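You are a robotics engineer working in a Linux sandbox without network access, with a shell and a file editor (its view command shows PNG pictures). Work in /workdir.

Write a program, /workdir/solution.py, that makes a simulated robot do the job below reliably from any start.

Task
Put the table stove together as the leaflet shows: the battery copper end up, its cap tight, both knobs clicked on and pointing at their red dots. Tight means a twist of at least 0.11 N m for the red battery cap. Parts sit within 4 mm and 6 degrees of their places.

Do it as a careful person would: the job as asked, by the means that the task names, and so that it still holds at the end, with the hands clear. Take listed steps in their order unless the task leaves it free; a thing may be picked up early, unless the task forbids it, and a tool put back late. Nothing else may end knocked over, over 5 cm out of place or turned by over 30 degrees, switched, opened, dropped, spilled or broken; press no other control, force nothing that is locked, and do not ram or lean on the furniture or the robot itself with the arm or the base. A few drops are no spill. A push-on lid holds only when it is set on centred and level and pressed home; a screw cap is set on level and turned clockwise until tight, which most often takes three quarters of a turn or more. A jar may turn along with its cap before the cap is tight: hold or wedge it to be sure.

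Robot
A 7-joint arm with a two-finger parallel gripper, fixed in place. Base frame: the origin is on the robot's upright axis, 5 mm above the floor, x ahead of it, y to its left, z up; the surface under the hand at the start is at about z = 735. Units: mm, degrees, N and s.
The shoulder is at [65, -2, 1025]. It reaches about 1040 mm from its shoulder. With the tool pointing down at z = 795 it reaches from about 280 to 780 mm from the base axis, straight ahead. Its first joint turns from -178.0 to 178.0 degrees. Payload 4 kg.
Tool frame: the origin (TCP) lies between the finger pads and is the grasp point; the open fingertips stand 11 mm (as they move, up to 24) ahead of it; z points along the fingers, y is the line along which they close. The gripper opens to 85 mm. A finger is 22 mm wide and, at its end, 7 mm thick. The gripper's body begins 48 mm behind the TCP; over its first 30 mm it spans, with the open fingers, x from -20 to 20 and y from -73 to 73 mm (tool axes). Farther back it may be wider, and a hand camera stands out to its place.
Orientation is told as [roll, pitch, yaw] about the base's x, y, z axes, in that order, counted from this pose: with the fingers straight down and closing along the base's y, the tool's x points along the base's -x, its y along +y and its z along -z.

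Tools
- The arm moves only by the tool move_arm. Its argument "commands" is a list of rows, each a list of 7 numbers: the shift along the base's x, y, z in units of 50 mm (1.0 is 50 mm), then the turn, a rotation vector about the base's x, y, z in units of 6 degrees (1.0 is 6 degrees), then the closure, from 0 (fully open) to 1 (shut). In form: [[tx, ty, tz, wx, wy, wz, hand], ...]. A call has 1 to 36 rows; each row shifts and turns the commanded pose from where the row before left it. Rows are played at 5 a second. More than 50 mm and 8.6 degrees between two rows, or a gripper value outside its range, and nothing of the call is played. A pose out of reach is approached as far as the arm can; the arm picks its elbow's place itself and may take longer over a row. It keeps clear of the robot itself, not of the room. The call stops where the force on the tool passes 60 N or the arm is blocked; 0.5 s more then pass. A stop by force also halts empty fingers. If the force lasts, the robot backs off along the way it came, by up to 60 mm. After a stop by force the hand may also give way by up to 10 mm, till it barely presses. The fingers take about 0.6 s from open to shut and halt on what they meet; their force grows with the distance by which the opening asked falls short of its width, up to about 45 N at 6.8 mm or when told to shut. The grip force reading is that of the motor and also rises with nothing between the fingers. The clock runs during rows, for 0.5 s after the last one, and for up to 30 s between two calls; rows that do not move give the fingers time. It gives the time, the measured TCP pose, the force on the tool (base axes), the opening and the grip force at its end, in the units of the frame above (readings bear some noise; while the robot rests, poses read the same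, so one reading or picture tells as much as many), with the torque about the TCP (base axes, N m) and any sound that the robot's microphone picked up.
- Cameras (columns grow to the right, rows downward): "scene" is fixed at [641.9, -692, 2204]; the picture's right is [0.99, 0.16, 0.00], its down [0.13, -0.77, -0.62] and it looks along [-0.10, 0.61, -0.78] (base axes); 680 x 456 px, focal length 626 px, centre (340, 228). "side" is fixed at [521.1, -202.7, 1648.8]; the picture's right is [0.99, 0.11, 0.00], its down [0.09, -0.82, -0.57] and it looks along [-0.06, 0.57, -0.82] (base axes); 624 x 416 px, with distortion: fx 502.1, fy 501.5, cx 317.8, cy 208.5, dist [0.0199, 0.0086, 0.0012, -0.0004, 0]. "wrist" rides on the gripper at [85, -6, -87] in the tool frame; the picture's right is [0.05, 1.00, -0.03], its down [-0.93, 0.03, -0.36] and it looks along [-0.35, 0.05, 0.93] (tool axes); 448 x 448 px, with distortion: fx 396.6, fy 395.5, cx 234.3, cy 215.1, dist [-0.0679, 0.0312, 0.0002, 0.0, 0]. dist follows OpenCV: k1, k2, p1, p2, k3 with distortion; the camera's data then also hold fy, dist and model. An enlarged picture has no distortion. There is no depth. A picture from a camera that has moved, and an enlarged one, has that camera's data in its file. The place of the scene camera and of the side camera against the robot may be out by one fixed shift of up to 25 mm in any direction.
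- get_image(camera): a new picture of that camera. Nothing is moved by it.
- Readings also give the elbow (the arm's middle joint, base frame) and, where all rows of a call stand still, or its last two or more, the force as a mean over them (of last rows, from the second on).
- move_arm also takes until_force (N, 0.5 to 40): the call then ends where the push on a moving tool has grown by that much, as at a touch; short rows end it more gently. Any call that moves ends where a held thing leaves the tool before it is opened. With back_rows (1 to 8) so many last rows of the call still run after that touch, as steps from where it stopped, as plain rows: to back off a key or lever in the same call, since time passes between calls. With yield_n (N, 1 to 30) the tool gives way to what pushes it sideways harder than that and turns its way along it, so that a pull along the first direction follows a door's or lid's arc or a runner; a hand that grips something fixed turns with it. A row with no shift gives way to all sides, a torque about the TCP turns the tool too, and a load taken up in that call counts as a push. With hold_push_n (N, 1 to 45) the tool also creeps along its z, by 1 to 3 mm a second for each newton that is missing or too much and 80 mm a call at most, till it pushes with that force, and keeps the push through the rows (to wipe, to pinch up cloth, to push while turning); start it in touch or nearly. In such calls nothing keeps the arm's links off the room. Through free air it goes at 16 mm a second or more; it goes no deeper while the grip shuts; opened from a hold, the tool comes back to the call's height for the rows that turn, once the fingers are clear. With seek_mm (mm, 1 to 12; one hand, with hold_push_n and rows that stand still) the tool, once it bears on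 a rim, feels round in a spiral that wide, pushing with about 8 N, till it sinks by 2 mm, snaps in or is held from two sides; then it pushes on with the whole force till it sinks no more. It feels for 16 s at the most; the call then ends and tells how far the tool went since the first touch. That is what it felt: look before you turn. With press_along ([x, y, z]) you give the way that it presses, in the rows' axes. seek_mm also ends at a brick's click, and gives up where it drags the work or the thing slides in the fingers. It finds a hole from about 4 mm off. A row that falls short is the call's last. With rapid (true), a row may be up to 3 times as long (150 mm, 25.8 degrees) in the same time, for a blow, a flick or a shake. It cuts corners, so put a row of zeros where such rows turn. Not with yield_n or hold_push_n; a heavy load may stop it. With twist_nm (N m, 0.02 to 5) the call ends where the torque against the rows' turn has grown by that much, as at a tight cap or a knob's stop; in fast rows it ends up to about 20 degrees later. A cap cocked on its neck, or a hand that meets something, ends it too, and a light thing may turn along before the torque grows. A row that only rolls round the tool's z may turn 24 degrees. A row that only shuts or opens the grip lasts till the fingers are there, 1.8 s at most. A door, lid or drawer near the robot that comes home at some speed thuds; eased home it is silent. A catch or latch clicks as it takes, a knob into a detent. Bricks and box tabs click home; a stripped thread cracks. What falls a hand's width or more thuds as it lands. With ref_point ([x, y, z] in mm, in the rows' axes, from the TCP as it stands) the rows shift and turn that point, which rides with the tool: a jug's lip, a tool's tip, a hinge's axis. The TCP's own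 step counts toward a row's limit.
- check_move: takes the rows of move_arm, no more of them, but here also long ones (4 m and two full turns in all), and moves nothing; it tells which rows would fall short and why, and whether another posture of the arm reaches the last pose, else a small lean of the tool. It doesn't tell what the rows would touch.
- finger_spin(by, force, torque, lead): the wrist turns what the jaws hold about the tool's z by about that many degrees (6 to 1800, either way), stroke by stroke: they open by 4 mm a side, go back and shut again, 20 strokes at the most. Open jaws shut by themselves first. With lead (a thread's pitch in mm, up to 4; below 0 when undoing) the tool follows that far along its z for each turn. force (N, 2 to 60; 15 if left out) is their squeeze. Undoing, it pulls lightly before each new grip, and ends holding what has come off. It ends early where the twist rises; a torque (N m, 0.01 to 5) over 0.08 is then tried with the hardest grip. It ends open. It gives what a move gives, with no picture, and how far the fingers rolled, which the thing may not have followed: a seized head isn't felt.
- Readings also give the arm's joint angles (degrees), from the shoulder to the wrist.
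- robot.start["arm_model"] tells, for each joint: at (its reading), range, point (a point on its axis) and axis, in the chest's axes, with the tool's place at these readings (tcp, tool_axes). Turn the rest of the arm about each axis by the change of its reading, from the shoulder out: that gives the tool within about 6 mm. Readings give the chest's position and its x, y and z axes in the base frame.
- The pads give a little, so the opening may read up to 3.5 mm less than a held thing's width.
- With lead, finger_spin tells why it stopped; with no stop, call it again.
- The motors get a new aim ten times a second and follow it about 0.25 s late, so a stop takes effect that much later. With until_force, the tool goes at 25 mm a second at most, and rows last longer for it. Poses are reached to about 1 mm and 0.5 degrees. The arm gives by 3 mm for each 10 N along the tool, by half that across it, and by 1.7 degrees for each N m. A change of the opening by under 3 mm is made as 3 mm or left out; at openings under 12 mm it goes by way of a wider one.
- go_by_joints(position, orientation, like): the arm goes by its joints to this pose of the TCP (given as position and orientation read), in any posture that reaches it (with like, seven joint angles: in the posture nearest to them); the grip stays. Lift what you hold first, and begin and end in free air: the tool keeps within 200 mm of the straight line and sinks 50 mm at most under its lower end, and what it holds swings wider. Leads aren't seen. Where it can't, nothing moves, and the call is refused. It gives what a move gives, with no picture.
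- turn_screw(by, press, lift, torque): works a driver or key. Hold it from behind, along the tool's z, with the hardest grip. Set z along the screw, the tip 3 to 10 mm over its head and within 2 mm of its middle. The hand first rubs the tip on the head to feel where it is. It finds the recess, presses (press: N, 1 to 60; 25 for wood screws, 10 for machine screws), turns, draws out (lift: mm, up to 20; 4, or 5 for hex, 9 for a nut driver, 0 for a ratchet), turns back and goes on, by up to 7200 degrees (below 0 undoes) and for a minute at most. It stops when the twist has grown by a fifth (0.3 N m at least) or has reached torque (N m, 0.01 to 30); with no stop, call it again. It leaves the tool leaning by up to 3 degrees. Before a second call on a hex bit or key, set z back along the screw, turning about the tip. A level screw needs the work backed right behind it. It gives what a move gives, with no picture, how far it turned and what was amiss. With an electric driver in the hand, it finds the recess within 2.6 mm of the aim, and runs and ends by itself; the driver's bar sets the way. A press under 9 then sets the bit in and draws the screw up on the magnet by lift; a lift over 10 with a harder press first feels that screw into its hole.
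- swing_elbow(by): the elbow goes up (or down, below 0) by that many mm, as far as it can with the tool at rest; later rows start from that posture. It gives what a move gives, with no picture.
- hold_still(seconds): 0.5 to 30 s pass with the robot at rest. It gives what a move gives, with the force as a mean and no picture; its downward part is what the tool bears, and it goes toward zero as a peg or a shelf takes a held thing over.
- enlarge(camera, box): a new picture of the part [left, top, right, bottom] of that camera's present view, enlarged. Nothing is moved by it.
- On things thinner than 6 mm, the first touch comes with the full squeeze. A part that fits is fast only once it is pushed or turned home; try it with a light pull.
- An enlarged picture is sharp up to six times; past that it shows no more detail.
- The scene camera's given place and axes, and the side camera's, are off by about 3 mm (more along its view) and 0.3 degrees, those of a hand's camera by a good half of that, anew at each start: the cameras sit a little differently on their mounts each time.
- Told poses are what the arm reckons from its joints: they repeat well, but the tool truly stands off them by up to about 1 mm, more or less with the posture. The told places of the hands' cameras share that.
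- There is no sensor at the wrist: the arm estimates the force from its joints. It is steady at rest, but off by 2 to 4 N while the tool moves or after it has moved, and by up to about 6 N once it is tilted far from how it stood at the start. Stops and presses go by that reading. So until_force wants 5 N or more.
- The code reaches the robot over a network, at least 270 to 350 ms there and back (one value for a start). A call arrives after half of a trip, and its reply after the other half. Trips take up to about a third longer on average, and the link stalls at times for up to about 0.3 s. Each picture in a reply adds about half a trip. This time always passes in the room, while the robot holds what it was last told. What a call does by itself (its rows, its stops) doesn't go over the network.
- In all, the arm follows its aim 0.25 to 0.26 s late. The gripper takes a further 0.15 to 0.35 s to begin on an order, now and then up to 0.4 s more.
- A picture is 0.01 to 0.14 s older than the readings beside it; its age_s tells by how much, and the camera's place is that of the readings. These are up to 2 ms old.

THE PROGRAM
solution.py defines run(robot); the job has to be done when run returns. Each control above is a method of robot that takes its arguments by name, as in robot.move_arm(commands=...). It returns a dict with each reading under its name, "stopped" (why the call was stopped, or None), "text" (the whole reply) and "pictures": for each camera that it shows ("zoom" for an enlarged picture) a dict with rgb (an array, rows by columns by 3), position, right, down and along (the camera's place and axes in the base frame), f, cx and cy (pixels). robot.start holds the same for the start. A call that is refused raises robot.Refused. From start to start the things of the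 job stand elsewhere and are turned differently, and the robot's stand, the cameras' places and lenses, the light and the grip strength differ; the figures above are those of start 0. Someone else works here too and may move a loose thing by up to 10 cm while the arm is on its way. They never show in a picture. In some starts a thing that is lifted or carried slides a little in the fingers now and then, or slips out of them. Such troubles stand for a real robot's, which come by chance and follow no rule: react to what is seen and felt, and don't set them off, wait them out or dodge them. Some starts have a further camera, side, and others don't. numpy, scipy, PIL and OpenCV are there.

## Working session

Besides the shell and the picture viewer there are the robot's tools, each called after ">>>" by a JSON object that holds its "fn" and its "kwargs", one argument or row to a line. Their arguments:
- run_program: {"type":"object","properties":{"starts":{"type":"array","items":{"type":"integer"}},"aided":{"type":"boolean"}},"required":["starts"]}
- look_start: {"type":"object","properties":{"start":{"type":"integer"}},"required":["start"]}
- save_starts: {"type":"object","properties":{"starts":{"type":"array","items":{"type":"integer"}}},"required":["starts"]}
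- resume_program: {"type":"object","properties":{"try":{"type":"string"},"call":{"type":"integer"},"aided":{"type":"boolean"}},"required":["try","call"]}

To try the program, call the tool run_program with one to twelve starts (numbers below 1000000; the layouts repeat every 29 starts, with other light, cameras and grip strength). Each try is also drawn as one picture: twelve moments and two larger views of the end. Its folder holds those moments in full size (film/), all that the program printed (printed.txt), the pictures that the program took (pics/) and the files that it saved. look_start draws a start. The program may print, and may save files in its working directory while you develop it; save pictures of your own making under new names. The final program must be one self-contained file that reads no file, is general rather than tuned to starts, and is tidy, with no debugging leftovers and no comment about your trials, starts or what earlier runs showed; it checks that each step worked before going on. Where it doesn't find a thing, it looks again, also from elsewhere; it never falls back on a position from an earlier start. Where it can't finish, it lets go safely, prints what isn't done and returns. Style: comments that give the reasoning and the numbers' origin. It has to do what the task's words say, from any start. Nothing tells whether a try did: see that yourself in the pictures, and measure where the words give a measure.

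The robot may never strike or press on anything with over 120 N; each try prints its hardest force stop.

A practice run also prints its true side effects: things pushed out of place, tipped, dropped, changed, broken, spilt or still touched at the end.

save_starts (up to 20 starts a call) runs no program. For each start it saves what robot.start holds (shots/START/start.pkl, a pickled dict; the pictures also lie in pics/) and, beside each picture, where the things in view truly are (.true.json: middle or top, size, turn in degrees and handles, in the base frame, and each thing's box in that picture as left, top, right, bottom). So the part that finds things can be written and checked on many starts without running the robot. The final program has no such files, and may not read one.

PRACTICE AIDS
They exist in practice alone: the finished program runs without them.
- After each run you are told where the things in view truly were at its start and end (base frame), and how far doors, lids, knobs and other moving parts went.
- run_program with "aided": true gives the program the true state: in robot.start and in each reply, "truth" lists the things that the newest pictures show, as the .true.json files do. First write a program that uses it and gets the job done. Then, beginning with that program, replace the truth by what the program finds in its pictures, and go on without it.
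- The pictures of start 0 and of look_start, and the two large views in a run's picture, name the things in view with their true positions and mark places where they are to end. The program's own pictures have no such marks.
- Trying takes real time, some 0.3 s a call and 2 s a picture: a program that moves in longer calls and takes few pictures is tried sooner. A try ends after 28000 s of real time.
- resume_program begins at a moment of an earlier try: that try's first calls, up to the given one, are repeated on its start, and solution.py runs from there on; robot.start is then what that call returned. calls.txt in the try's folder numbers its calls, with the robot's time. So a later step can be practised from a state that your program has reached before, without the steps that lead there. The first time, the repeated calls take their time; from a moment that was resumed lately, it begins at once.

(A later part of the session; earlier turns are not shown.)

View /tmp/ov.png

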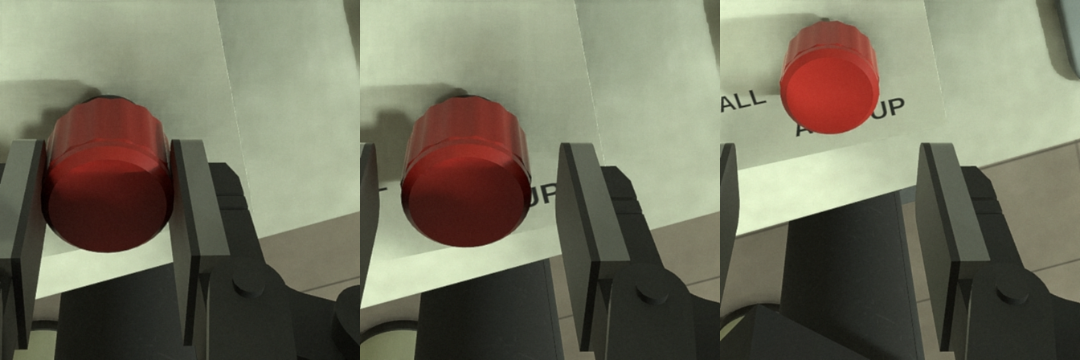

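```bash
cd /workdir/dev && cat build.sh && ./build.sh final && md5sum ../solution.py && wc -l ../solution.py && cat p8_job.py
```

```text
#!/bin/bash
# build.sh [final | experiment file]
cd /workdir/dev
cat p[0-9]_*.py > ../solution.py
if [ "$1" != final ]; then cat hooks.py $1 >> ../solution.py; fi
python3 -m py_compile ../solution.py && wc -l ../solution.py
1720 ../solution.py
fbead497c47e9f8a88874d6b9132fd6a  ../solution.py
1720 ../solution.py
# ---------------------------------------------------------------- the job

STANDOFF = 45.0     # a last look is taken from here, with the fingers still above every low part
ATTEMPTS = 10       # for one step; turning a part over takes up to two of them
DETOUR = 7.0        # the cost of setting a part down and taking it anew; a plain transfer costs 0 to 3
STROKE = 90         # degrees; longer strokes would force the cap sideways by the camera's error
TIGHT = 0.11        # N m, as the task asks
TWIST = 0.4         # ends a stroke; in motion the reading can swing by 0.26 N m with no load


class Fitter:
    """Carries out the leaflet's steps."""

    def __init__(self, robot):
        self.arm = Arm(robot)
        self.table = Table(self.arm)
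        self.grip = None
        self.clicked = []   # the seats at which a knob was heard to take
        self.vacated = []   # parts as they lay before they were taken: places known to bear a part

    def in_seat(self, seat, grip):
        """The poses that fill the seat, if this grip comes at it steeply enough."""
        place = self.table.at(seat)
        if angle_between(axis_of(grip.tool), -Z) < 43:
            for yaw in range(0, 360, place.shape.period or 30):
                yield place.pose @ turn(yaw * Z), 0

    def set_down(self, shape, spot, grip):
        """Poses on the spot, as upright as the hand can manage. Within its tipping angle a part falls onto its base."""
        closing, tipping = grip.tool[:3, 1], 0.8 * heading((shape.middle[2], shape.radius))
        for tilt in (-90, *np.linspace(-tipping, tipping, 9), 90):
            pose = turn(tilt * closing) @ shift(-shape.middle)
            pose = shift(-Thing(shape, pose).foot * Z) @ pose
            # A hand that leans far can't go all the way down, and a squat part may drop that little.
            drop = max(grip.too_low(pose, 0), 0)
            if (pose @ grip.tool)[2, 2] < -0.3 and drop < tipping / 3:
                for yaw in range(0, 360, 30):
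                    yield shift(spot + drop * Z) @ turn(yaw * Z) @ pose, drop / 4 + (
                        10 if abs(tilt) == 90 else 3 * (tilt / tipping) ** 2)

    def free_spot(self, part):
        """Of the places where a part has lain: a level and roomy one, in easy reach."""
        others = [thing for thing in self.table.things() if thing is not part]

        def merit(former):
            room = min(thing.distance(former.middle[None], 150)[0] for thing in others)
            reach = norm((former.middle - self.arm.shoulder)[:2])
            return (min(room - part.shape.radius, 40) + former.shape.radius - 5 * tilt_of(former.pose)
                    - abs(reach - 560) / 10 - 1000 * (former.foot > self.table.level + 25))

        former = max([*self.vacated, part], key=merit)
        return np.array([*former.middle[:2], former.foot])

    def plan(self, part, seat):
        """A grip, a goal, and whether that is the seat. A toppled part is first stood up elsewhere."""
        cost, grip, goal = best_transfer(self.table, part, functools.partial(self.in_seat, seat))
        if cost > DETOUR:
            aside = best_transfer(self.table, part, functools.partial(self.set_down, part.shape, self.free_spot(part)))
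            if aside[0] + DETOUR < cost:
                return *aside[1:], False
        if not grip:
            self.table.bumps.clear()
            raise Trouble(f"the hand can't get at the {seat.name}")
        return grip, goal, True

    def lift(self, height):
        """Whether what is held comes up freely. A knob or a cap that has taken hold is not torn off."""
        arm = self.arm
        return not arm.move(arm.drawn_in(shift(height * Z) @ arm.pose), pause=0, until_force=2 * TOUCH)["stopped"]

    def pick(self, part, grip):
        arm, table, name = self.arm, self.table, part.shape.name
        self.grip, arm.opening = grip, grip.opening
        table.travel(part.pose @ grip.tool @ shift(-STANDOFF * Z))
        view = arm.look(part.outline, 8)
        seen = table.settled(view, refind(view, part, 3, 4, table.in_front(view, part)))
        if seen.seen < 0.25:
            seen = part
        elif seen.quality < 0.6 * part.quality:
            raise Trouble(f"the {name} is no longer where it was")
        pose = seen.pose @ grip.tool
        arm.move(pose @ shift((10 - STANDOFF) * Z), pose, until_force=TOUCH)
        if norm(origin(arm.pose) - origin(pose)) > 2.5:
            table.bumps.append(Thing(footprint_shape(round(arm.gap)), arm.pose))
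            raise Trouble(f"the fingers didn't get down to the {name}")
        arm.set_opening(0)
        if not max(grip.width - 4, 1.5) < arm.gap < grip.width + 3:
            raise Trouble(f"the fingers missed the {name}")
        arm.go(arm.drawn_in(shift(20 * Z) @ arm.pose), pause=0, until_force=2 * TOUCH)
        table.loose.remove(part)
        table.bumps.clear()
        table.held = seen.moved(inverse(pose))
        self.vacated.append(seen)

    def see_held(self, view, doubt):
        """Measures the held part. It can only slide and turn in the pads' plane, unless it is at their tips."""
        tool, held = self.arm.pose, self.table.held
        part = fit(view, held.moved(tool), (doubt, 1.5, doubt), (0.1, 2 * doubt, 0.1), frame=tool)
        if part.quality < 0.55:
            slips = [shift([x, 0, z]) @ turn([sag, lean, 0], fingertip(self.arm.gap) * Z) for x in (-6, 0, 6)
                     for z, sag in ((0, 0), (6, 0), (6, -10), (6, 10)) for lean in (-15, 0, 15)]
            slipped = [fit(view, held.moved(tool @ slip), (3, 1.5, 3), (3, 6, 1), frame=tool) for slip in slips]
            part = max([part, *slipped], key=lambda thing: thing.quality + 0.1 * (thing is part))
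        if not self.table.convinced(part.quality) or self.arm.gap < 1.5:
            raise Trouble(f"the {held.shape.name} has slipped in the fingers")
        self.table.held = part.moved(inverse(tool))
        return part

    def line_up(self, seat, goal):
        """Brings the held part over its seat. Seen in one picture with its mate, the camera's errors cancel."""
        arm, table = self.arm, self.table
        proof = 0
        table.travel(shift(seat.entry * Z) @ goal @ inverse(table.held.pose) @ shift(-STANDOFF * Z))
        # Two looks, as a bowl hides its mate from high up and a knob from close by.
        for doubt, height in ((2.5, 14), (1.0, 6)):
            mate = table.at(seat.mate)
            view = arm.look(np.vstack([table.held.moved(arm.pose).outline, mate.outline]), 8)
            blockers = [self.see_held(view, doubt), *table.in_front(view, mate)]
            finder, mm = (fit, doubt) if proof else (refind, 2.5)
            seen = finder(view, mate, (mm, mm, 0.4), 0.1, blockers)
            if table.convinced(seen.quality) and seen.seen > 0.3 * proof + 0.1:
                correction, proof = shift((seen.middle - mate.middle) * [1, 1, 0]), seen.seen
                table.stove, goal = correction @ table.stove, correction @ goal
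            arm.go(shift((seat.entry + height) * Z) @ goal @ inverse(table.held.pose), until_force=2 * TOUCH)
        if not proof:
            table.doubted = True
            raise Trouble(f"the {seat.mate.name} isn't where it was")
        return goal

    def lower_in(self, seat, goal):
        """Lowers the held part until it bears. If it stops on a rim it is lined up anew, then felt in."""
        arm = self.arm
        for feel in (False, True, True):
            goal = self.line_up(seat, goal)
            pose = goal @ inverse(self.table.held.pose)
            down_to = origin(pose)[2] + seat.proud + 2.5     # half of the shallowest seat's depth
            arm.heard, self.table.tried = "", seat
            arm.move(shift((seat.entry + 3) * Z) @ pose, shift(-4 * Z) @ pose, step=2, until_force=TOUCH)
            if arm.gap < 1.5:
                raise Trouble(f"the {seat.name} has slipped out of the fingers")
            if feel and origin(arm.pose)[2] > down_to:
                arm.move(pause=3, hold_push_n=8, seek_mm=4, press_along=[0, 0, -1])
            if origin(arm.pose)[2] < down_to:
                return
            if not self.lift(seat.entry + 10):
                break
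        raise Trouble(f"the {seat.name} doesn't go in")

    def click_on(self, seat):
        """Presses the knob ever harder until it is heard to take."""
        arm, forces = self.arm, [20, 32, 45, 58]
        while "snap" not in arm.heard and "click" not in arm.heard:
            if not forces:
                raise Trouble("the knob didn't click")
            force = forces.pop(0)
            arm.move(pause=7, hold_push_n=min(force, 45), press_along=[0, 0, -1])
            if force > 45:  # past the limit of a held push, the arm's own spring adds 10 N for each 3 mm
                arm.move(shift(0.3 * (45 - force) * Z) @ arm.aim, step=1, pause=4)
        self.clicked.append(seat)

    def let_go(self):
        """Opens, draws back, and notes where the part was left."""
        arm, table = self.arm, self.table
        if table.held:
            table.loose.append(table.held.moved(arm.pose))
        arm.set_opening(max(self.grip.opening, arm.gap + 4))
        table.held = self.grip = None
        arm.go(arm.drawn_in(arm.pose @ shift(-STANDOFF * Z)))

    def see_seated(self, seat):
        """The part as seen in its seat, or None. The limits keep a millimetre and a degree inside the task's."""
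        play = seat.proud / 2   # a cap may be anywhere on its thread
        place = self.table.at(seat).moved(shift(play * Z * (seat is CAP)))
        view = self.arm.look(place.outline, 8)
        blockers = self.table.in_front(view, place)
        # Of the battery only the end shows: too little to tell its lean, which the well limits anyway.
        part = true_way_up(view, fit(view, place, 3, 0.5 if seat is BATTERY else 3, blockers), blockers)
        off = part.middle - place.middle
        askew = norm(turn_vector(part.pose @ inverse(place.pose))) if place.shape.period else tilt_of(part.pose)
        good = part.quality > PROVEN and part.coloured > 0.3 and norm(off[:2]) < 3 and abs(off[2]) < 3 + play
        return part if good and askew < 5 and (seat in self.clicked or seat not in KNOBS) else None

    def screw_tight(self, cap):
        """Turns the cap in strokes, each up to a firm twist, until it is seen to sink no further."""
        arm, table, heights = self.arm, self.table, []

        def stroke_end(grip):
            if arm.posture(cap.pose @ grip.tool).roll > STROKE - 160:
                yield cap.pose @ turn(-STROKE * Z), 0

        cap = Thing(cap.shape, shift(origin(cap.pose)))
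        self.grip = best_transfer(table, cap, stroke_end)[1]
        if not self.grip:
            raise Trouble("the hand can't turn the battery cap")
        table.travel(cap.pose @ self.grip.tool @ shift(-STANDOFF * Z))
        arm.go(cap.pose @ self.grip.tool, until_force=2 * TOUCH)
        while True:
            seen = fit(arm.look(cap.outline, 6), cap, 1.5, 0.1)
            if seen.quality < PROVEN:
                table.doubted = True
                raise Trouble("the battery cap has moved aside")
            cap = Thing(cap.shape, shift(origin(seen.pose)))
            heights.append(cap.foot)
            arc = [cap.pose @ turn(-angle * Z) @ self.grip.tool for angle in np.linspace(0, STROKE, 13)]
            arm.set_opening(0)
            # The thread's pitch is 2 mm, so three free strokes sink the cap by 1.5 mm.
            if len(heights) > 3 and heights[-4] - cap.foot < 0.5:
                break
            arm.move(*(shift(-Z) @ pose for pose in arc[1:]), pause=0, twist_nm=TWIST)
            arm.set_opening(self.grip.opening)
            reached = np.argmin([norm(turn_vector(pose @ inverse(arm.pose))) for pose in arc])
            arm.go(*arc[reached::-1])
        if cap.foot > table.at(CAP).foot + 2:
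            table.held = cap.moved(inverse(arm.pose))   # to be taken off and set on anew, if it will come
            raise Trouble("the battery cap doesn't go down its thread")
        # A stop makes the hand spring back and ease the cap, so the last turn runs on till the pads slip.
        loaded = [arm.move(*arc[1:4])["torque"][2], arm.move()["torque"][2]]
        # The reading has an offset, so the twist that the cap bore is what it loses as the fingers open.
        twist = np.mean(loaded) - arm.set_opening(self.grip.opening)["torque"][2]
        self.let_go()
        if twist < TIGHT:
            raise Trouble("the battery cap isn't tight")
        print(f"The battery cap is tight at {twist:.2f} N m.")

    def set_aside(self, goal):
        """Sets the held part down on the table or a board."""
        pose = goal @ inverse(self.table.held.pose)
        self.table.travel(self.arm.drawn_in(shift(25 * Z) @ pose))
        self.arm.move(shift(-2 * Z) @ pose, step=2.5, until_force=TOUCH)
        self.let_go()

    def carry_in(self, seat):
        """Takes a part to the seat. False if it was only stood up for the next attempt."""
        part = self.table.locate(seat)
        grip, goal, direct = self.plan(part, seat)
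        self.pick(part, grip)
        if not direct:
            self.set_aside(goal)
            return False
        self.lower_in(seat, goal)
        if seat in KNOBS:
            self.click_on(seat)
        self.let_go()
        return True

    def attempt(self, seat):
        """One go at a step; True if the step is then done."""
        table, part = self.table, None
        if table.tried is seat:
            table.travel(table.vantages([table.at(seat).middle], 220)[0])
            part = self.see_seated(seat)
        if not part:
            if not self.carry_in(seat):
                return False
            if not (part := self.see_seated(seat)):
                raise Trouble(f"the {seat.name} doesn't sit in its place")
        if seat is CAP:
            self.screw_tight(part)
        table.loose = [thing for thing in table.loose if thing.shape.name != seat.name
                       or norm((thing.middle - part.middle)[:2]) > 30]
        table.fitted.append(seat)
        return True

    def recover(self):
        """Gets the hand empty and clear after a mishap; a part that is still held is set down."""
        arm, table = self.arm, self.table
        if table.held and arm.set_opening(0)["finger_gap"] > 1.5 and self.lift(STANDOFF):
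            part, grip = table.held.moved(arm.pose), Grip(inverse(table.held.pose), self.grip.width)
            goals = [(cost + table.awkwardness(goal @ grip.tool) + table.crowding(goal @ grip.tool, grip.opening), goal)
                     for goal, cost in self.set_down(part.shape, self.free_spot(part), grip)]
            self.set_aside(min([(99, self.vacated[-1].pose), *goals], key=lambda option: option[0])[1])
        elif self.grip:
            self.let_go()
        table.unwind()

    def do(self, seat):
        """Whether the step could be done. Each attempt begins with an empty hand and a new look."""
        for count in range(ATTEMPTS):
            self.table.misses = count
            try:
                self.recover()
                if self.table.doubted or count % 4 == 3:
                    self.table.survey()
                if self.attempt(seat):
                    return True
            except Trouble as trouble:
                print(f"{seat.name}: {trouble}")
        with contextlib.suppress(Trouble):
            self.recover()
        return False

    def confirm(self, seat):
        """Looks again at a part that later work may have shifted, and sets it right if so."""
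        self.table.fitted.remove(seat)
        self.table.loose.append(self.table.at(seat))
        self.table.tried = seat
        return self.do(seat)


def run(robot):
    fitter = Fitter(robot)
    fitter.arm.calibrate()
    with contextlib.suppress(Trouble):  # each step's attempts see to a posture that is still awkward
        fitter.table.straighten()
    # The pot stands alone lie open and loose, right beside the knobs and the cap.
    if all(map(fitter.do, STEPS)) and all(fitter.confirm(stack[-1]) for stack in BURNERS):
        print("The stove is put together.")
    else:
        print("Not done:", ", ".join(seat.name for seat in STEPS if seat not in fitter.table.fitted))
    with contextlib.suppress(Trouble):
        fitter.arm.go(fitter.arm.drawn_in(shift(80 * Z) @ fitter.arm.pose))
```

```bash
cd /workdir/dev && cat p7_grip.py
```

```text
# ---------------------------------------------------------------- choosing a grip

SIDE_ROOM = 6.0     # between each pad and the part on the way in: twice the error of a close look
TIP_ROOM = 2.2      # under the fingertips


@dataclass(eq=False)
class Grip:
    tool: np.ndarray    # in the part's frame
    width: float
    cost: float = 0.0

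    @property
    def opening(self):
        return min(self.width + 2 * SIDE_ROOM, FULL_GAP)

    def too_low(self, pose, floor):
        """By how much the hand lacks room over the floor when the part has that pose."""
        # Shutting brings the fingertips forward, and the pads give by up to 3 mm.
        corners = np.vstack([hand_corners(round(gap)) for gap in (self.width - 3, self.opening)])
        room = np.where(corners[:, 2] > -45, TIP_ROOM, MAT_HEIGHT + 6)
        return (floor + room - apply(pose @ self.tool, corners)[:, 2]).max()


def grips(table, part):
    """Every way in which the arm can take the part as it lies. The hand may lean in the plane of its pads."""
    for hold in holds(part.shape, table.scale):
        for yaw, lean in itertools.product(range(0, 360, hold.period), range(-180, 180, 6)):
            tool = turn(yaw * Z) @ hold.tool @ turn(lean * Y)
            up, from_top = (part.pose @ tool)[2, :3], tool[2, 2] < -0.7
            if up[2] > -0.45 or hold.shoulder and not from_top:
                continue
            # A leaning pad takes the part nearer to its lower corner.
            aside = np.clip(14 * (tool[2, 0] if hold.shoulder else up[0]), -5, 5)
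            grip = Grip(tool @ shift([aside, 0, hold.bite - fingertip(hold.width - 3)]), hold.width)
            back = max(0, grip.too_low(part.pose, part.foot) / -up[2])
            if from_top:    # nor may the tips pass the shoulder, or the part's underside, where its seat will be
                back = max(back, grip.too_low(np.eye(4), hold.shoulder) / -tool[2, 2])
            grip.tool = grip.tool @ shift(-back * Z)
            grip.cost = hold.cost + table.awkwardness(part.pose @ grip.tool) / 2 + abs(lean) / 60 + back / 5
            if back < hold.bite + 1 and grip.cost < np.inf:
                yield grip


def best_transfer(table, part, goals):
    """The least cost, with its grip and goal, that leaves the hand room at both ends; infinite if none does.

    goals(grip) yields the poses in which the part may end, each with a cost."""
    arm, options = table.arm, []
    for grip in grips(table, part):
        roll = arm.posture(part.pose @ grip.tool).roll
        for goal, cost in goals(grip):
            rolling = abs(roll - arm.joints[6]) + abs(arm.posture(goal @ grip.tool).roll - roll)
            options.append((grip.cost + cost + table.awkwardness(goal @ grip.tool) + rolling / 600, grip, goal))

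    @functools.cache
    def at_start(grip):
        # What looks like a board's edge may be a shadow's, so it doesn't rule a grip out.
        pose = part.pose @ grip.tool
        room = hand_room(pose, grip.opening, table.ledge) if table.ledge else np.inf
        return table.crowding(pose, grip.opening, part) + 5 * ramp(room, 4, -3)

    best, least = (None, None), np.inf
    for cost, grip, goal in sorted(options, key=lambda option: option[0]):
        if cost >= least:
            break
        if cost + at_start(grip) < least:
            # Raised, so that the seat right under the fingertips doesn't count as crowding.
            cost += at_start(grip) + table.crowding(shift(8 * Z) @ goal @ grip.tool, grip.opening, part)
            if cost < least:
                best, least = (grip, goal), cost
    return least, *best
```

```bash
cd /workdir/dev && cat p6_bench.py
```

```text
# ---------------------------------------------------------------- the table

PROVEN = 0.42           # fits to the real thing stand at 0.5 to 1, chance fits under 0.4
ROUGH = 20.0            # a wide view tells a part's distance to about this
LEANING = (0, 14, 28)   # a part that lies on the edge of a draining board leans by up to 35 degrees


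def toppled(name):
    """The other tilts at which a fallen part can come to rest. A ring is the same either way up."""
    tilts = {"knob": (90, 127, 180), "stand": (110, 180), "bowl": (180,), "ring": (90,), "battery": (90,)}
    return tilts.get(name.split()[-1], (90, 180))


def board_through(points):
    """The steep board in which most of the points lie, or None."""
    triples = np.random.default_rng(0).choice(points, (200, 3))
    normals = unit(np.cross(triples[:, 1] - triples[:, 0], triples[:, 2] - triples[:, 0]))
    in_plane = abs((points - triples[:, :1]) @ normals[..., None])[..., 0] < 5
    points = points[max(in_plane & (norm(normals[:, :2], axis=1, keepdims=True) > 0.5), key=np.sum)]
    points = points[(norm(points[:, None] - points, axis=2) < 60).sum(1) > 10]
    if len(points) < 20:
        return None
    normal = np.linalg.svd(points - points.mean(0), full_matrices=False)[2][2]
    across = unit(np.cross(Z, normal))
    pose = shift(points.mean(0))
    pose[:3, :3] = np.column_stack([across, np.cross(normal, across), normal])
    local, border = apply(inverse(pose), points), np.array([25, 25, 0])
    return Thing(Shape("leaflet", [Box(GREY, local.min(0) - border, local.max(0) + border)], 360), pose)


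class Table:
    """Knows what is where on the table, and finds out by looking."""

    def __init__(self, arm):
        self.arm = arm
        self.level, self.scale, self.kit = 740.0, 1.0, catalogue(1.0)   # nominal until the stove is measured
        self.stove, self.doubted = None, True
        self.loose, self.fitted = [], []
        self.tried = None       # the seat to which a part was last brought
        self.misses = 0         # how many attempts at the present step have gone by
        self.ledge = None       # the board beside the part that was last looked at
        self.bumps = []         # where the fingers met something unseen
        self.refuted = []       # sightings that a close look didn't bear out
        self.leaflet = None
        self.workplace = None   # the lines that bound the robot, the stove and the parts as first seen
        self.held = None        # the part in the hand, in the tool's frame
        # The scene camera is trained on the work, which tells on which side of the robot it is.
        scene = camera_pose(arm.robot.start["pictures"]["scene"])
        aim = origin(scene) + axis_of(scene) * (self.level - origin(scene)[2]) / axis_of(scene)[2]
        self.bearing = heading(aim - arm.shoulder)
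        self.sweeps = 0

    def at(self, seat):
        """The thing as it is when in that seat."""
        return Thing(self.kit[seat.name], self.stove @ shift(self.scale * np.array([seat.x, seat.y, seat.z])))

    def convinced(self, quality):
        """Whether a fit is good enough. Poor light spoils every fit, so each new attempt asks for a little less."""
        return quality > PROVEN - 0.012 * self.misses

    def things(self):
        return [*map(self.at, BARE_STOVE + self.fitted), *self.loose, *self.bumps]

    def in_front(self, view, thing):
        """The other things that hide some of this one."""
        return [other for other in self.things()
                if not (other.shape is thing.shape and norm(other.middle - thing.middle) < thing.shape.radius + 8)
                and other not in self.bumps and other.hides(view.eye, thing.outline[::5] + 0.5 * Z).any()]

    def outside(self, points):
        """How far the points reach out of the workplace, towards walls that the cameras can't make out."""
        if self.workplace is None:
            return 0.0
        return (points[:, :2] @ self.workplace[:, :2].T + self.workplace[:, 2]).max()

    def awkwardness(self, pose):
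        """0 for a hand that points straight down with ease, no more than its own half width out of the workplace."""
        overhang = max(self.outside(apply(pose, hand_corners(0))) - 60, 0)
        return self.arm.strain(pose) + (angle_between(axis_of(pose), -Z) / 30) ** 2 + (overhang / 15) ** 2

    def crowding(self, pose, gap, but=None):
        """0 where the hand has a centimetre of room, rising to infinite where it would touch."""
        others = [thing for thing in (*self.things(), self.leaflet) if thing and thing is not but]
        room = min(hand_room(pose, gap, thing) for thing in others)
        return np.inf if room < 1 else 3 * ramp(room, 10, 1) ** 2

    def clear_height(self, pose):
        """How high the tool has to be there to pass 15 mm over whatever is near."""
        outline = hand_shape(round(min(self.arm.opening, self.arm.gap))).outline[::5]
        # A pot stand, the tallest part, reaches 70 mm over the table on a board and 120 on the stove.
        heights, floor, margin = [origin(pose)[2] - 15], 70, 160
        if self.held:   # it stays low, so that it can't fall far; the parts still to come may be anywhere
            waiting = [self.kit[seat.name].height for seat in STEPS if seat not in self.fitted][1:]
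            heights, floor, margin = [], MAT_HEIGHT + max(waiting, default=5), ROW_MM + 10
            outline = np.vstack([outline, self.held.outline])
        outline = outline @ pose[:3, :3].T
        heights.append(self.level + (120 if self.doubted else floor) - outline[:, 2].min())
        for thing in [] if self.doubted else self.things():
            top = thing.outline[:, 2].max()
            apart = thing.distance(np.array([[*origin(pose)[:2], top]]), 600)
            heights += list(top - outline[norm(outline[:, :2], axis=1) + margin > apart, 2])
        return max(heights) + 15

    def route(self, goal):
        """Poses on the way to the goal. A part isn't carried along the table's edge, but in line with the stove."""
        arm, inward = self.arm, turn(self.bearing * Z)[:3, 0]
        depth = min((origin(self.stove) - origin(arm.pose)) @ inward,
                    norm((origin(goal) - origin(arm.pose))[:2]) / 3) if self.held else 0
        corner = shift(depth * inward) @ arm.pose
        stations = [arm.pose, corner, goal] if depth > 30 and arm.strain(corner) < np.inf else [arm.pose, goal]
        return [arm.pose, *(pose for leg in itertools.pairwise(stations) for pose in arm.way(*leg, ROW_MM - 5))]

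    def travel(self, goal):
        """Up, across and down to the goal, with no dip on the way."""
        arm, way = self.arm, self.route(goal)
        heights = [self.clear_height(pose) for pose in way]
        heights = np.minimum(np.maximum.accumulate(heights), np.maximum.accumulate(heights[::-1])[::-1])

        def cleared(pose, height):
            pose = arm.drawn_in(shift((height - origin(pose)[2]) * Z) @ pose)
            while self.leaflet and hand_room(pose, arm.opening, self.leaflet) < 10:
                pose = shift(10 * unit((arm.shoulder - origin(pose)) * [1, 1, 0])) @ pose
            return pose

        arm.go(*map(cleared, way, heights), goal)
        # Left alone the elbow drifts sideways, which Arm.posture doesn't reckon with.
        if abs(arm.joints[2]) > 30:
            arm.call("swing_elbow", by=300)

    def vantages(self, points, distance):
        """Tool poses of one attitude that look at each of the points from above."""
        arm = self.arm
        roll = wrap(137 * self.misses) if self.misses else arm.joints[6]    # glare and shadows differ by the side
        sideways = unit(np.cross(np.mean(points, axis=0) - arm.shoulder, Z))
        choices = [[arm.aimed(point, distance, turn(lean * sideways) @ turn(yaw * Z) @ DOWN) for point in points]
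                   for lean in (0, 15, 30, 45) for yaw in range(0, 360, 15)]
        return min(choices, key=lambda poses: max(map(self.awkwardness, poses))
                   + abs(arm.posture(poses[0]).roll - roll) / 400
                   + 50 * any(self.leaflet and hand_room(pose, FULL_GAP, self.leaflet) < 10 for pose in poses))

    def spot(self, bearing, reach, height):
        return np.r_[self.arm.shoulder[:2], self.level + height] + reach * turn(bearing * Z)[:3, 0]

    def straighten(self):
        """To the posture that Arm.posture reckons with: elbow up, nothing flipped, the last joint amid its range."""
        arm = self.arm
        # Right beside the mast the elbow has no room to change its place, so the whole arm first swings away.
        aside = min(MAST - 50 - heading(origin(arm.pose) - arm.shoulder), 0)
        with contextlib.suppress(Trouble):  # part of the way is enough
            arm.go(turn(aside * Z, arm.shoulder) @ arm.pose)
        arm.call("go_by_joints", position=self.spot(self.bearing, 430, 370).tolist(),
                 orientation=[0, 0, wrap(self.bearing + 180)], like=[self.bearing, 20, 0, 80, 0, 80, 0])
        arm.aim = arm.pose

    def unwind(self):
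        """Brings back a flipped wrist or a stray elbow. That swings the hand about, so it is done high up."""
        arm = self.arm
        if arm.joints[5] < 0 or abs(arm.joints[4]) > 120 or abs(arm.joints[2]) > 55:
            arm.move(arm.drawn_in(shift(80 * Z) @ arm.pose))
            arm.move(shift(self.spot(self.bearing, 430, 370) - origin(arm.pose)) @ arm.pose)
            self.straighten()

    def overlook(self, eye_side, side, reach, zoom):
        """A wide view of the table at that reach, from high over it. The sides are angles from the bearing."""
        arm = self.arm
        aim, upright = self.spot(self.bearing + side, reach, 0), turn((self.bearing + side + 90) * Z) @ DOWN
        # Raised so high, the forearm is level with the head of the mast, so it stays well to the right of it.
        eyes = [self.spot(min(self.bearing, MAST - 88) + eye_side, out, min(2 * arm.f * SEARCH_GRAIN, 620))
                for out in (550, 510, 590)]
        arm.opening = FULL_GAP      # that puts the fingers in the picture's corners
        self.travel(min((shift(eye) @ swing(-Z, aim - eye) @ upright @ inverse(arm.mount) for eye in eyes),
                        key=arm.strain))
        return arm.panorama(zoom)

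    def sweep(self):
        """Overlapping views of the arc that the arm can reach. The hand keeps to the middle, away from any wall."""
        sides = np.linspace(-42, 42, 4 + self.sweeps % 2)
        self.sweeps += 1
        if wrap(heading(origin(self.arm.pose) - self.arm.shoulder) - self.bearing) > 0:
            sides = sides[::-1]
        return [self.overlook(0.7 * side, side, 590, zoom=3) for side in sides]

    def find_leaflet(self):
        """The leaflet leans close behind the stove. Its print, seen from two places, shows what to keep off."""
        self.bearing = heading(origin(self.stove) - self.arm.shoulder)
        points = printed_points(*(self.overlook(side, 0, 860, zoom=2) for side in (-7, 7)))
        points = points[points[:, 2] > self.level + 25]
        self.leaflet = board_through(points) if len(points) else None

    def survey(self):
        self.doubted = True
        views = self.sweep()
        self.find_stove(views)
        if not self.leaflet:
            self.find_leaflet()
        self.measure_stove()
        self.list_parts(views)
        if self.workplace is None:
            sure = [self.at(BARE_STOVE[0]), *(thing for thing in self.loose if standing(thing) > PROVEN)]
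            self.workplace = ConvexHull(np.vstack([self.arm.shoulder, *(t.outline for t in sure)])[:, :2]).equations
        self.doubted = False

    def landmarks(self):
        """What shows where the stove is: for each burner and the well, the seats whose part may be uppermost."""
        piles = [*([boss, *stack] for boss, _, *stack, _ in BURNERS), [WELL, CAP]]
        piles = [pile[sum(seat in self.fitted for seat in pile):] for pile in piles]
        return [pile[:1 + (self.tried in pile[1:])] for pile in piles]

    def stove_through(self, sightings, top):
        """From sightings (seat, view, thing) and the height of its top: the stove's pose, scale and misfit."""
        plan = np.array([complex(seat.x, seat.y) for seat, _, _ in sightings])
        found = [view.on_level(view.project(thing.middle), top + seat.z * self.scale + thing.shape.middle[2])
                 if seat is not CAP else thing.middle for seat, view, thing in sightings]
        found = np.array([complex(x, y) for x, y, _ in found])
        factor, middle = np.polyfit(plan, found, 1)
        pose = shift([middle.real, middle.imag, top]) @ turn(np.angle(factor, deg=True) * Z)
        return pose, abs(factor), abs(factor * plan + middle - found).max()

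    def find_stove(self, views):
        """Takes the pair of burners that lie the right distance apart and have the well beside them."""
        *burners, wells = self.landmarks()
        top = self.level + BODY_HEIGHT * self.scale
        sightings = [[(seat, view, thing) for seat in seats for view in views
                      for thing in search(view, self.kit[seat.name], top + seat.z, [0])
                      if standing(thing) > 0.25 and abs(thing.foot - top - seat.z) < 45] for seats in burners]
        best = 0.35 ** 4
        for *pair, well in itertools.product(*sightings, wells):
            stove, scale, _ = self.stove_through(pair, top)
            if abs(scale - 1) < 0.1:
                third = Thing(self.kit[well.name], stove @ shift(scale * np.array([well.x, well.y, well.z])))
                proof = max(standing(refind(view, third, 3, 1)) for view in views) ** 2
                proof *= np.prod([standing(thing) for _, _, thing in pair])
                if proof > best:
                    best, self.stove = proof, stove
        if self.stove is None:
            raise Trouble("the stove wasn't found")

    def measure_stove(self):
        """Close looks at the landmarks. The arm's own travel between them gives the stove's size."""
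        landmarks, sightings, known = self.landmarks(), [], self.workplace is not None
        for seats, pose in zip(landmarks, self.vantages([self.at(seats[0]).middle for seats in landmarks], 200)):
            self.travel(pose)
            view = self.arm.look(self.at(seats[-1]).outline, 25)
            found = [(seat, view, mark) for seat in seats
                     for mark in search(view, self.kit[seat.name], self.at(seat).foot, [0], places=2)
                     if standing(mark) > 0.3]
            sightings += sorted(found, key=lambda sighting: standing(sighting[2]))[-1:]
        # Once the size is known two are enough, and a fallen part may cover the third.
        if len(sightings) < (2 if known else 3):
            raise Trouble("the stove isn't where it seemed to be")
        for _ in range(3):
            sightings = [(seat, view, fit(view, Thing(self.kit[seat.name], shift(mark.middle - mark.shape.middle)),
                                          (5, 5, 10), 0.2)) for seat, view, mark in sightings]
            top = np.mean([mark.foot - seat.z * self.scale for seat, _, mark in sightings[:2]])
            if known:     # size and height are known best from the bare stove
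                top = self.level + BODY_HEIGHT * self.scale
            stove, scale, misfit = self.stove_through(sightings, top)
            if misfit > 3 or abs(scale - self.scale) > (0.03 if known else 0.1):
                raise Trouble("the stove doesn't measure up")
            if not known:
                self.scale, self.kit = scale, catalogue(scale)
        self.stove, self.level = stove, top - BODY_HEIGHT * self.scale

    def may_lie(self, view, slack, thing):
        """Whether a loose part can be there: on the table, a board or the stove, inside nothing and behind nothing."""
        stove = [self.at(seat) for seat in BARE_STOVE + self.fitted]
        taken = any(other.shape is thing.shape and norm(thing.middle - other.middle) < 20 for other in stove)
        # A part may have been moved by 10 cm; one that stays lost may have rolled twice as far.
        if taken or self.outside(thing.middle[None]) > 130 + 20 * min(self.misses, 4):
            return False
        outline, height = thing.outline[::3], thing.foot - self.level
        apart = min(other.distance(outline).min() for other in stove)
        hidden = np.any([other.hides(view.eye, outline + slack * Z) for other in (*stove, self.leaflet) if other], 0)
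        return min(apart, height) > -slack and min(apart, height - 2 * MAT_HEIGHT) < slack and hidden.mean() < 0.7

    def list_parts(self, views):
        """Shares out the sightings, the best first, so that no two parts claim one place."""
        def promise(thing):
            doubt = 0.1 * (tilt_of(thing.pose) > 45) + 0.2 * sum(
                old.shape.name == thing.shape.name and norm(old.middle - thing.middle) < 25 for old in self.refuted)
            return max(explained(thing) - doubt * thing.points, 0), standing(thing) - doubt

        wanted = [seat.name for seat in STEPS if seat not in self.fitted]
        # The wide views are searched at the table's height only, so what lies on the stove stays listed for a while.
        self.loose = [thing for thing in self.loose if thing.foot > self.level + 30 and self.misses < 3]
        for name in {thing.shape.name for thing in self.loose} & set(wanted):
            wanted.remove(name)
        for fallen in (False, True):
            sightings = [thing for name in sorted(set(wanted)) for view in views for thing in search(
                view, self.kit[name], self.level + MAT_HEIGHT / 2, (*LEANING, *toppled(name)) if fallen else [0],
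                lambda thing: thing.foot < self.level + 30 and self.may_lie(view, ROUGH, thing))]
            for thing in sorted(sightings, key=promise, reverse=True):
                apart = all(norm((thing.middle - other.middle)[:2]) > 0.7 * (thing.shape.radius + other.shape.radius)
                            for other in self.loose)
                if thing.shape.name in wanted and apart and standing(thing) > (0.25 if fallen else PROVEN):
                    wanted.remove(thing.shape.name)
                    self.loose.append(thing)

    def settled(self, view, thing):
        """A part that is nearly level at the height of the table or of a board is exactly so."""
        if tilt_of(thing.pose) > np.clip(np.degrees(2 / thing.shape.radius), 2, 8):
            return thing
        thing = thing.moved(swing(axis_of(thing.pose), Z, thing.middle))
        rise = min(self.level - thing.foot, self.level + MAT_HEIGHT * self.scale - thing.foot, key=abs)
        sight = thing.middle - view.eye
        return thing.moved(shift(sight * rise / sight[2])) if abs(rise) < 5 else thing

    def look_round(self, place):
        """A wide view that takes in some 13 cm round the place."""
        self.travel(self.vantages([place], 270)[0])
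        self.arm.set_opening(FULL_GAP)
        return self.arm.look(place[None], 200)

    def measure_part(self, rough):
        """The part as an enlarged picture shows it, whichever way up; None if it is no such part."""
        near = self.arm.look(rough.outline, 12)
        allowed = functools.partial(self.may_lie, near, 8)
        blockers = [thing for thing in self.in_front(near, rough) if thing not in self.loose]
        found = [fit(near, rough, (3, 3, 6), 6, blockers)]
        for tilts in (LEANING, toppled(rough.shape.name)):
            found += search(near, rough.shape, max(rough.foot, self.level), tilts, allowed, blockers, places=1)
        best = max(filter(allowed, found), key=explained, default=None)
        if best and self.convinced(standing(best)):
            return self.settled(near, true_way_up(near, best, blockers))
        return None

    def inspect(self, name, lead):
        """The loose part of that name at or near the lead; or None."""
        top = origin(self.stove)[2]
        place = np.r_[lead.middle[:2], min(lead.middle[2], top)]
        wide = self.look_round(place)
        allowed = functools.partial(self.may_lie, wide, ROUGH)
        # A part that was set on its edge shows too little for a search, but its pose is known.
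        roughs = [refind(wide, lead, 4, 6)] if tilt_of(lead.pose) > 45 and allowed(lead) else []
        levels = (self.level + MAT_HEIGHT / 2, top + 5, top + 30)
        for level, tilts in itertools.product(levels, (LEANING, toppled(name))):
            found = search(wide, self.kit[name], level, tilts, allowed, places=3)
            roughs += [rough for rough in found if standing(rough) > PROVEN / 2]
            if any(standing(rough) > PROVEN and norm(rough.middle - place) < 25 for rough in roughs):
                break
        for rough in sorted(roughs, key=lambda rough: norm(rough.middle - place) / 500 - standing(rough))[:4]:
            if norm((rough.middle - place)[:2]) > 60:   # near the picture's edge, or a finger
                place, wide = rough.middle, self.look_round(rough.middle)
            if part := self.measure_part(rough):
                height = MAT_HEIGHT * self.scale
                self.ledge = part.foot < self.level + height / 2 and ledge_beside(wide, part, height, self.things())
                return part
        return None

    def leads(self, name, place):
        """Where parts of that name were last seen, the nearest to the place first."""
        return sorted((thing for thing in self.loose if thing.shape.name == name),
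                      key=lambda thing: norm(thing.middle - place))

    def locate(self, seat):
        """A loose part for the seat: from where one was last seen, else from the stove, where it may have fallen."""
        for lead in (*self.leads(seat.name, self.at(seat).middle), *(self.at(stack[0]) for stack in BURNERS)):
            if part := self.inspect(seat.name, lead):
                stale = self.leads(seat.name, part.middle)[:1]
                self.loose = [part, *(thing for thing in self.loose
                                      if thing not in stale and norm(thing.middle - part.middle) > 12)]
                return part
            if lead in self.loose:
                self.loose.remove(lead)
                self.refuted.append(lead)
        self.doubted = True
        raise Trouble(f"the {seat.name} wasn't found")
```

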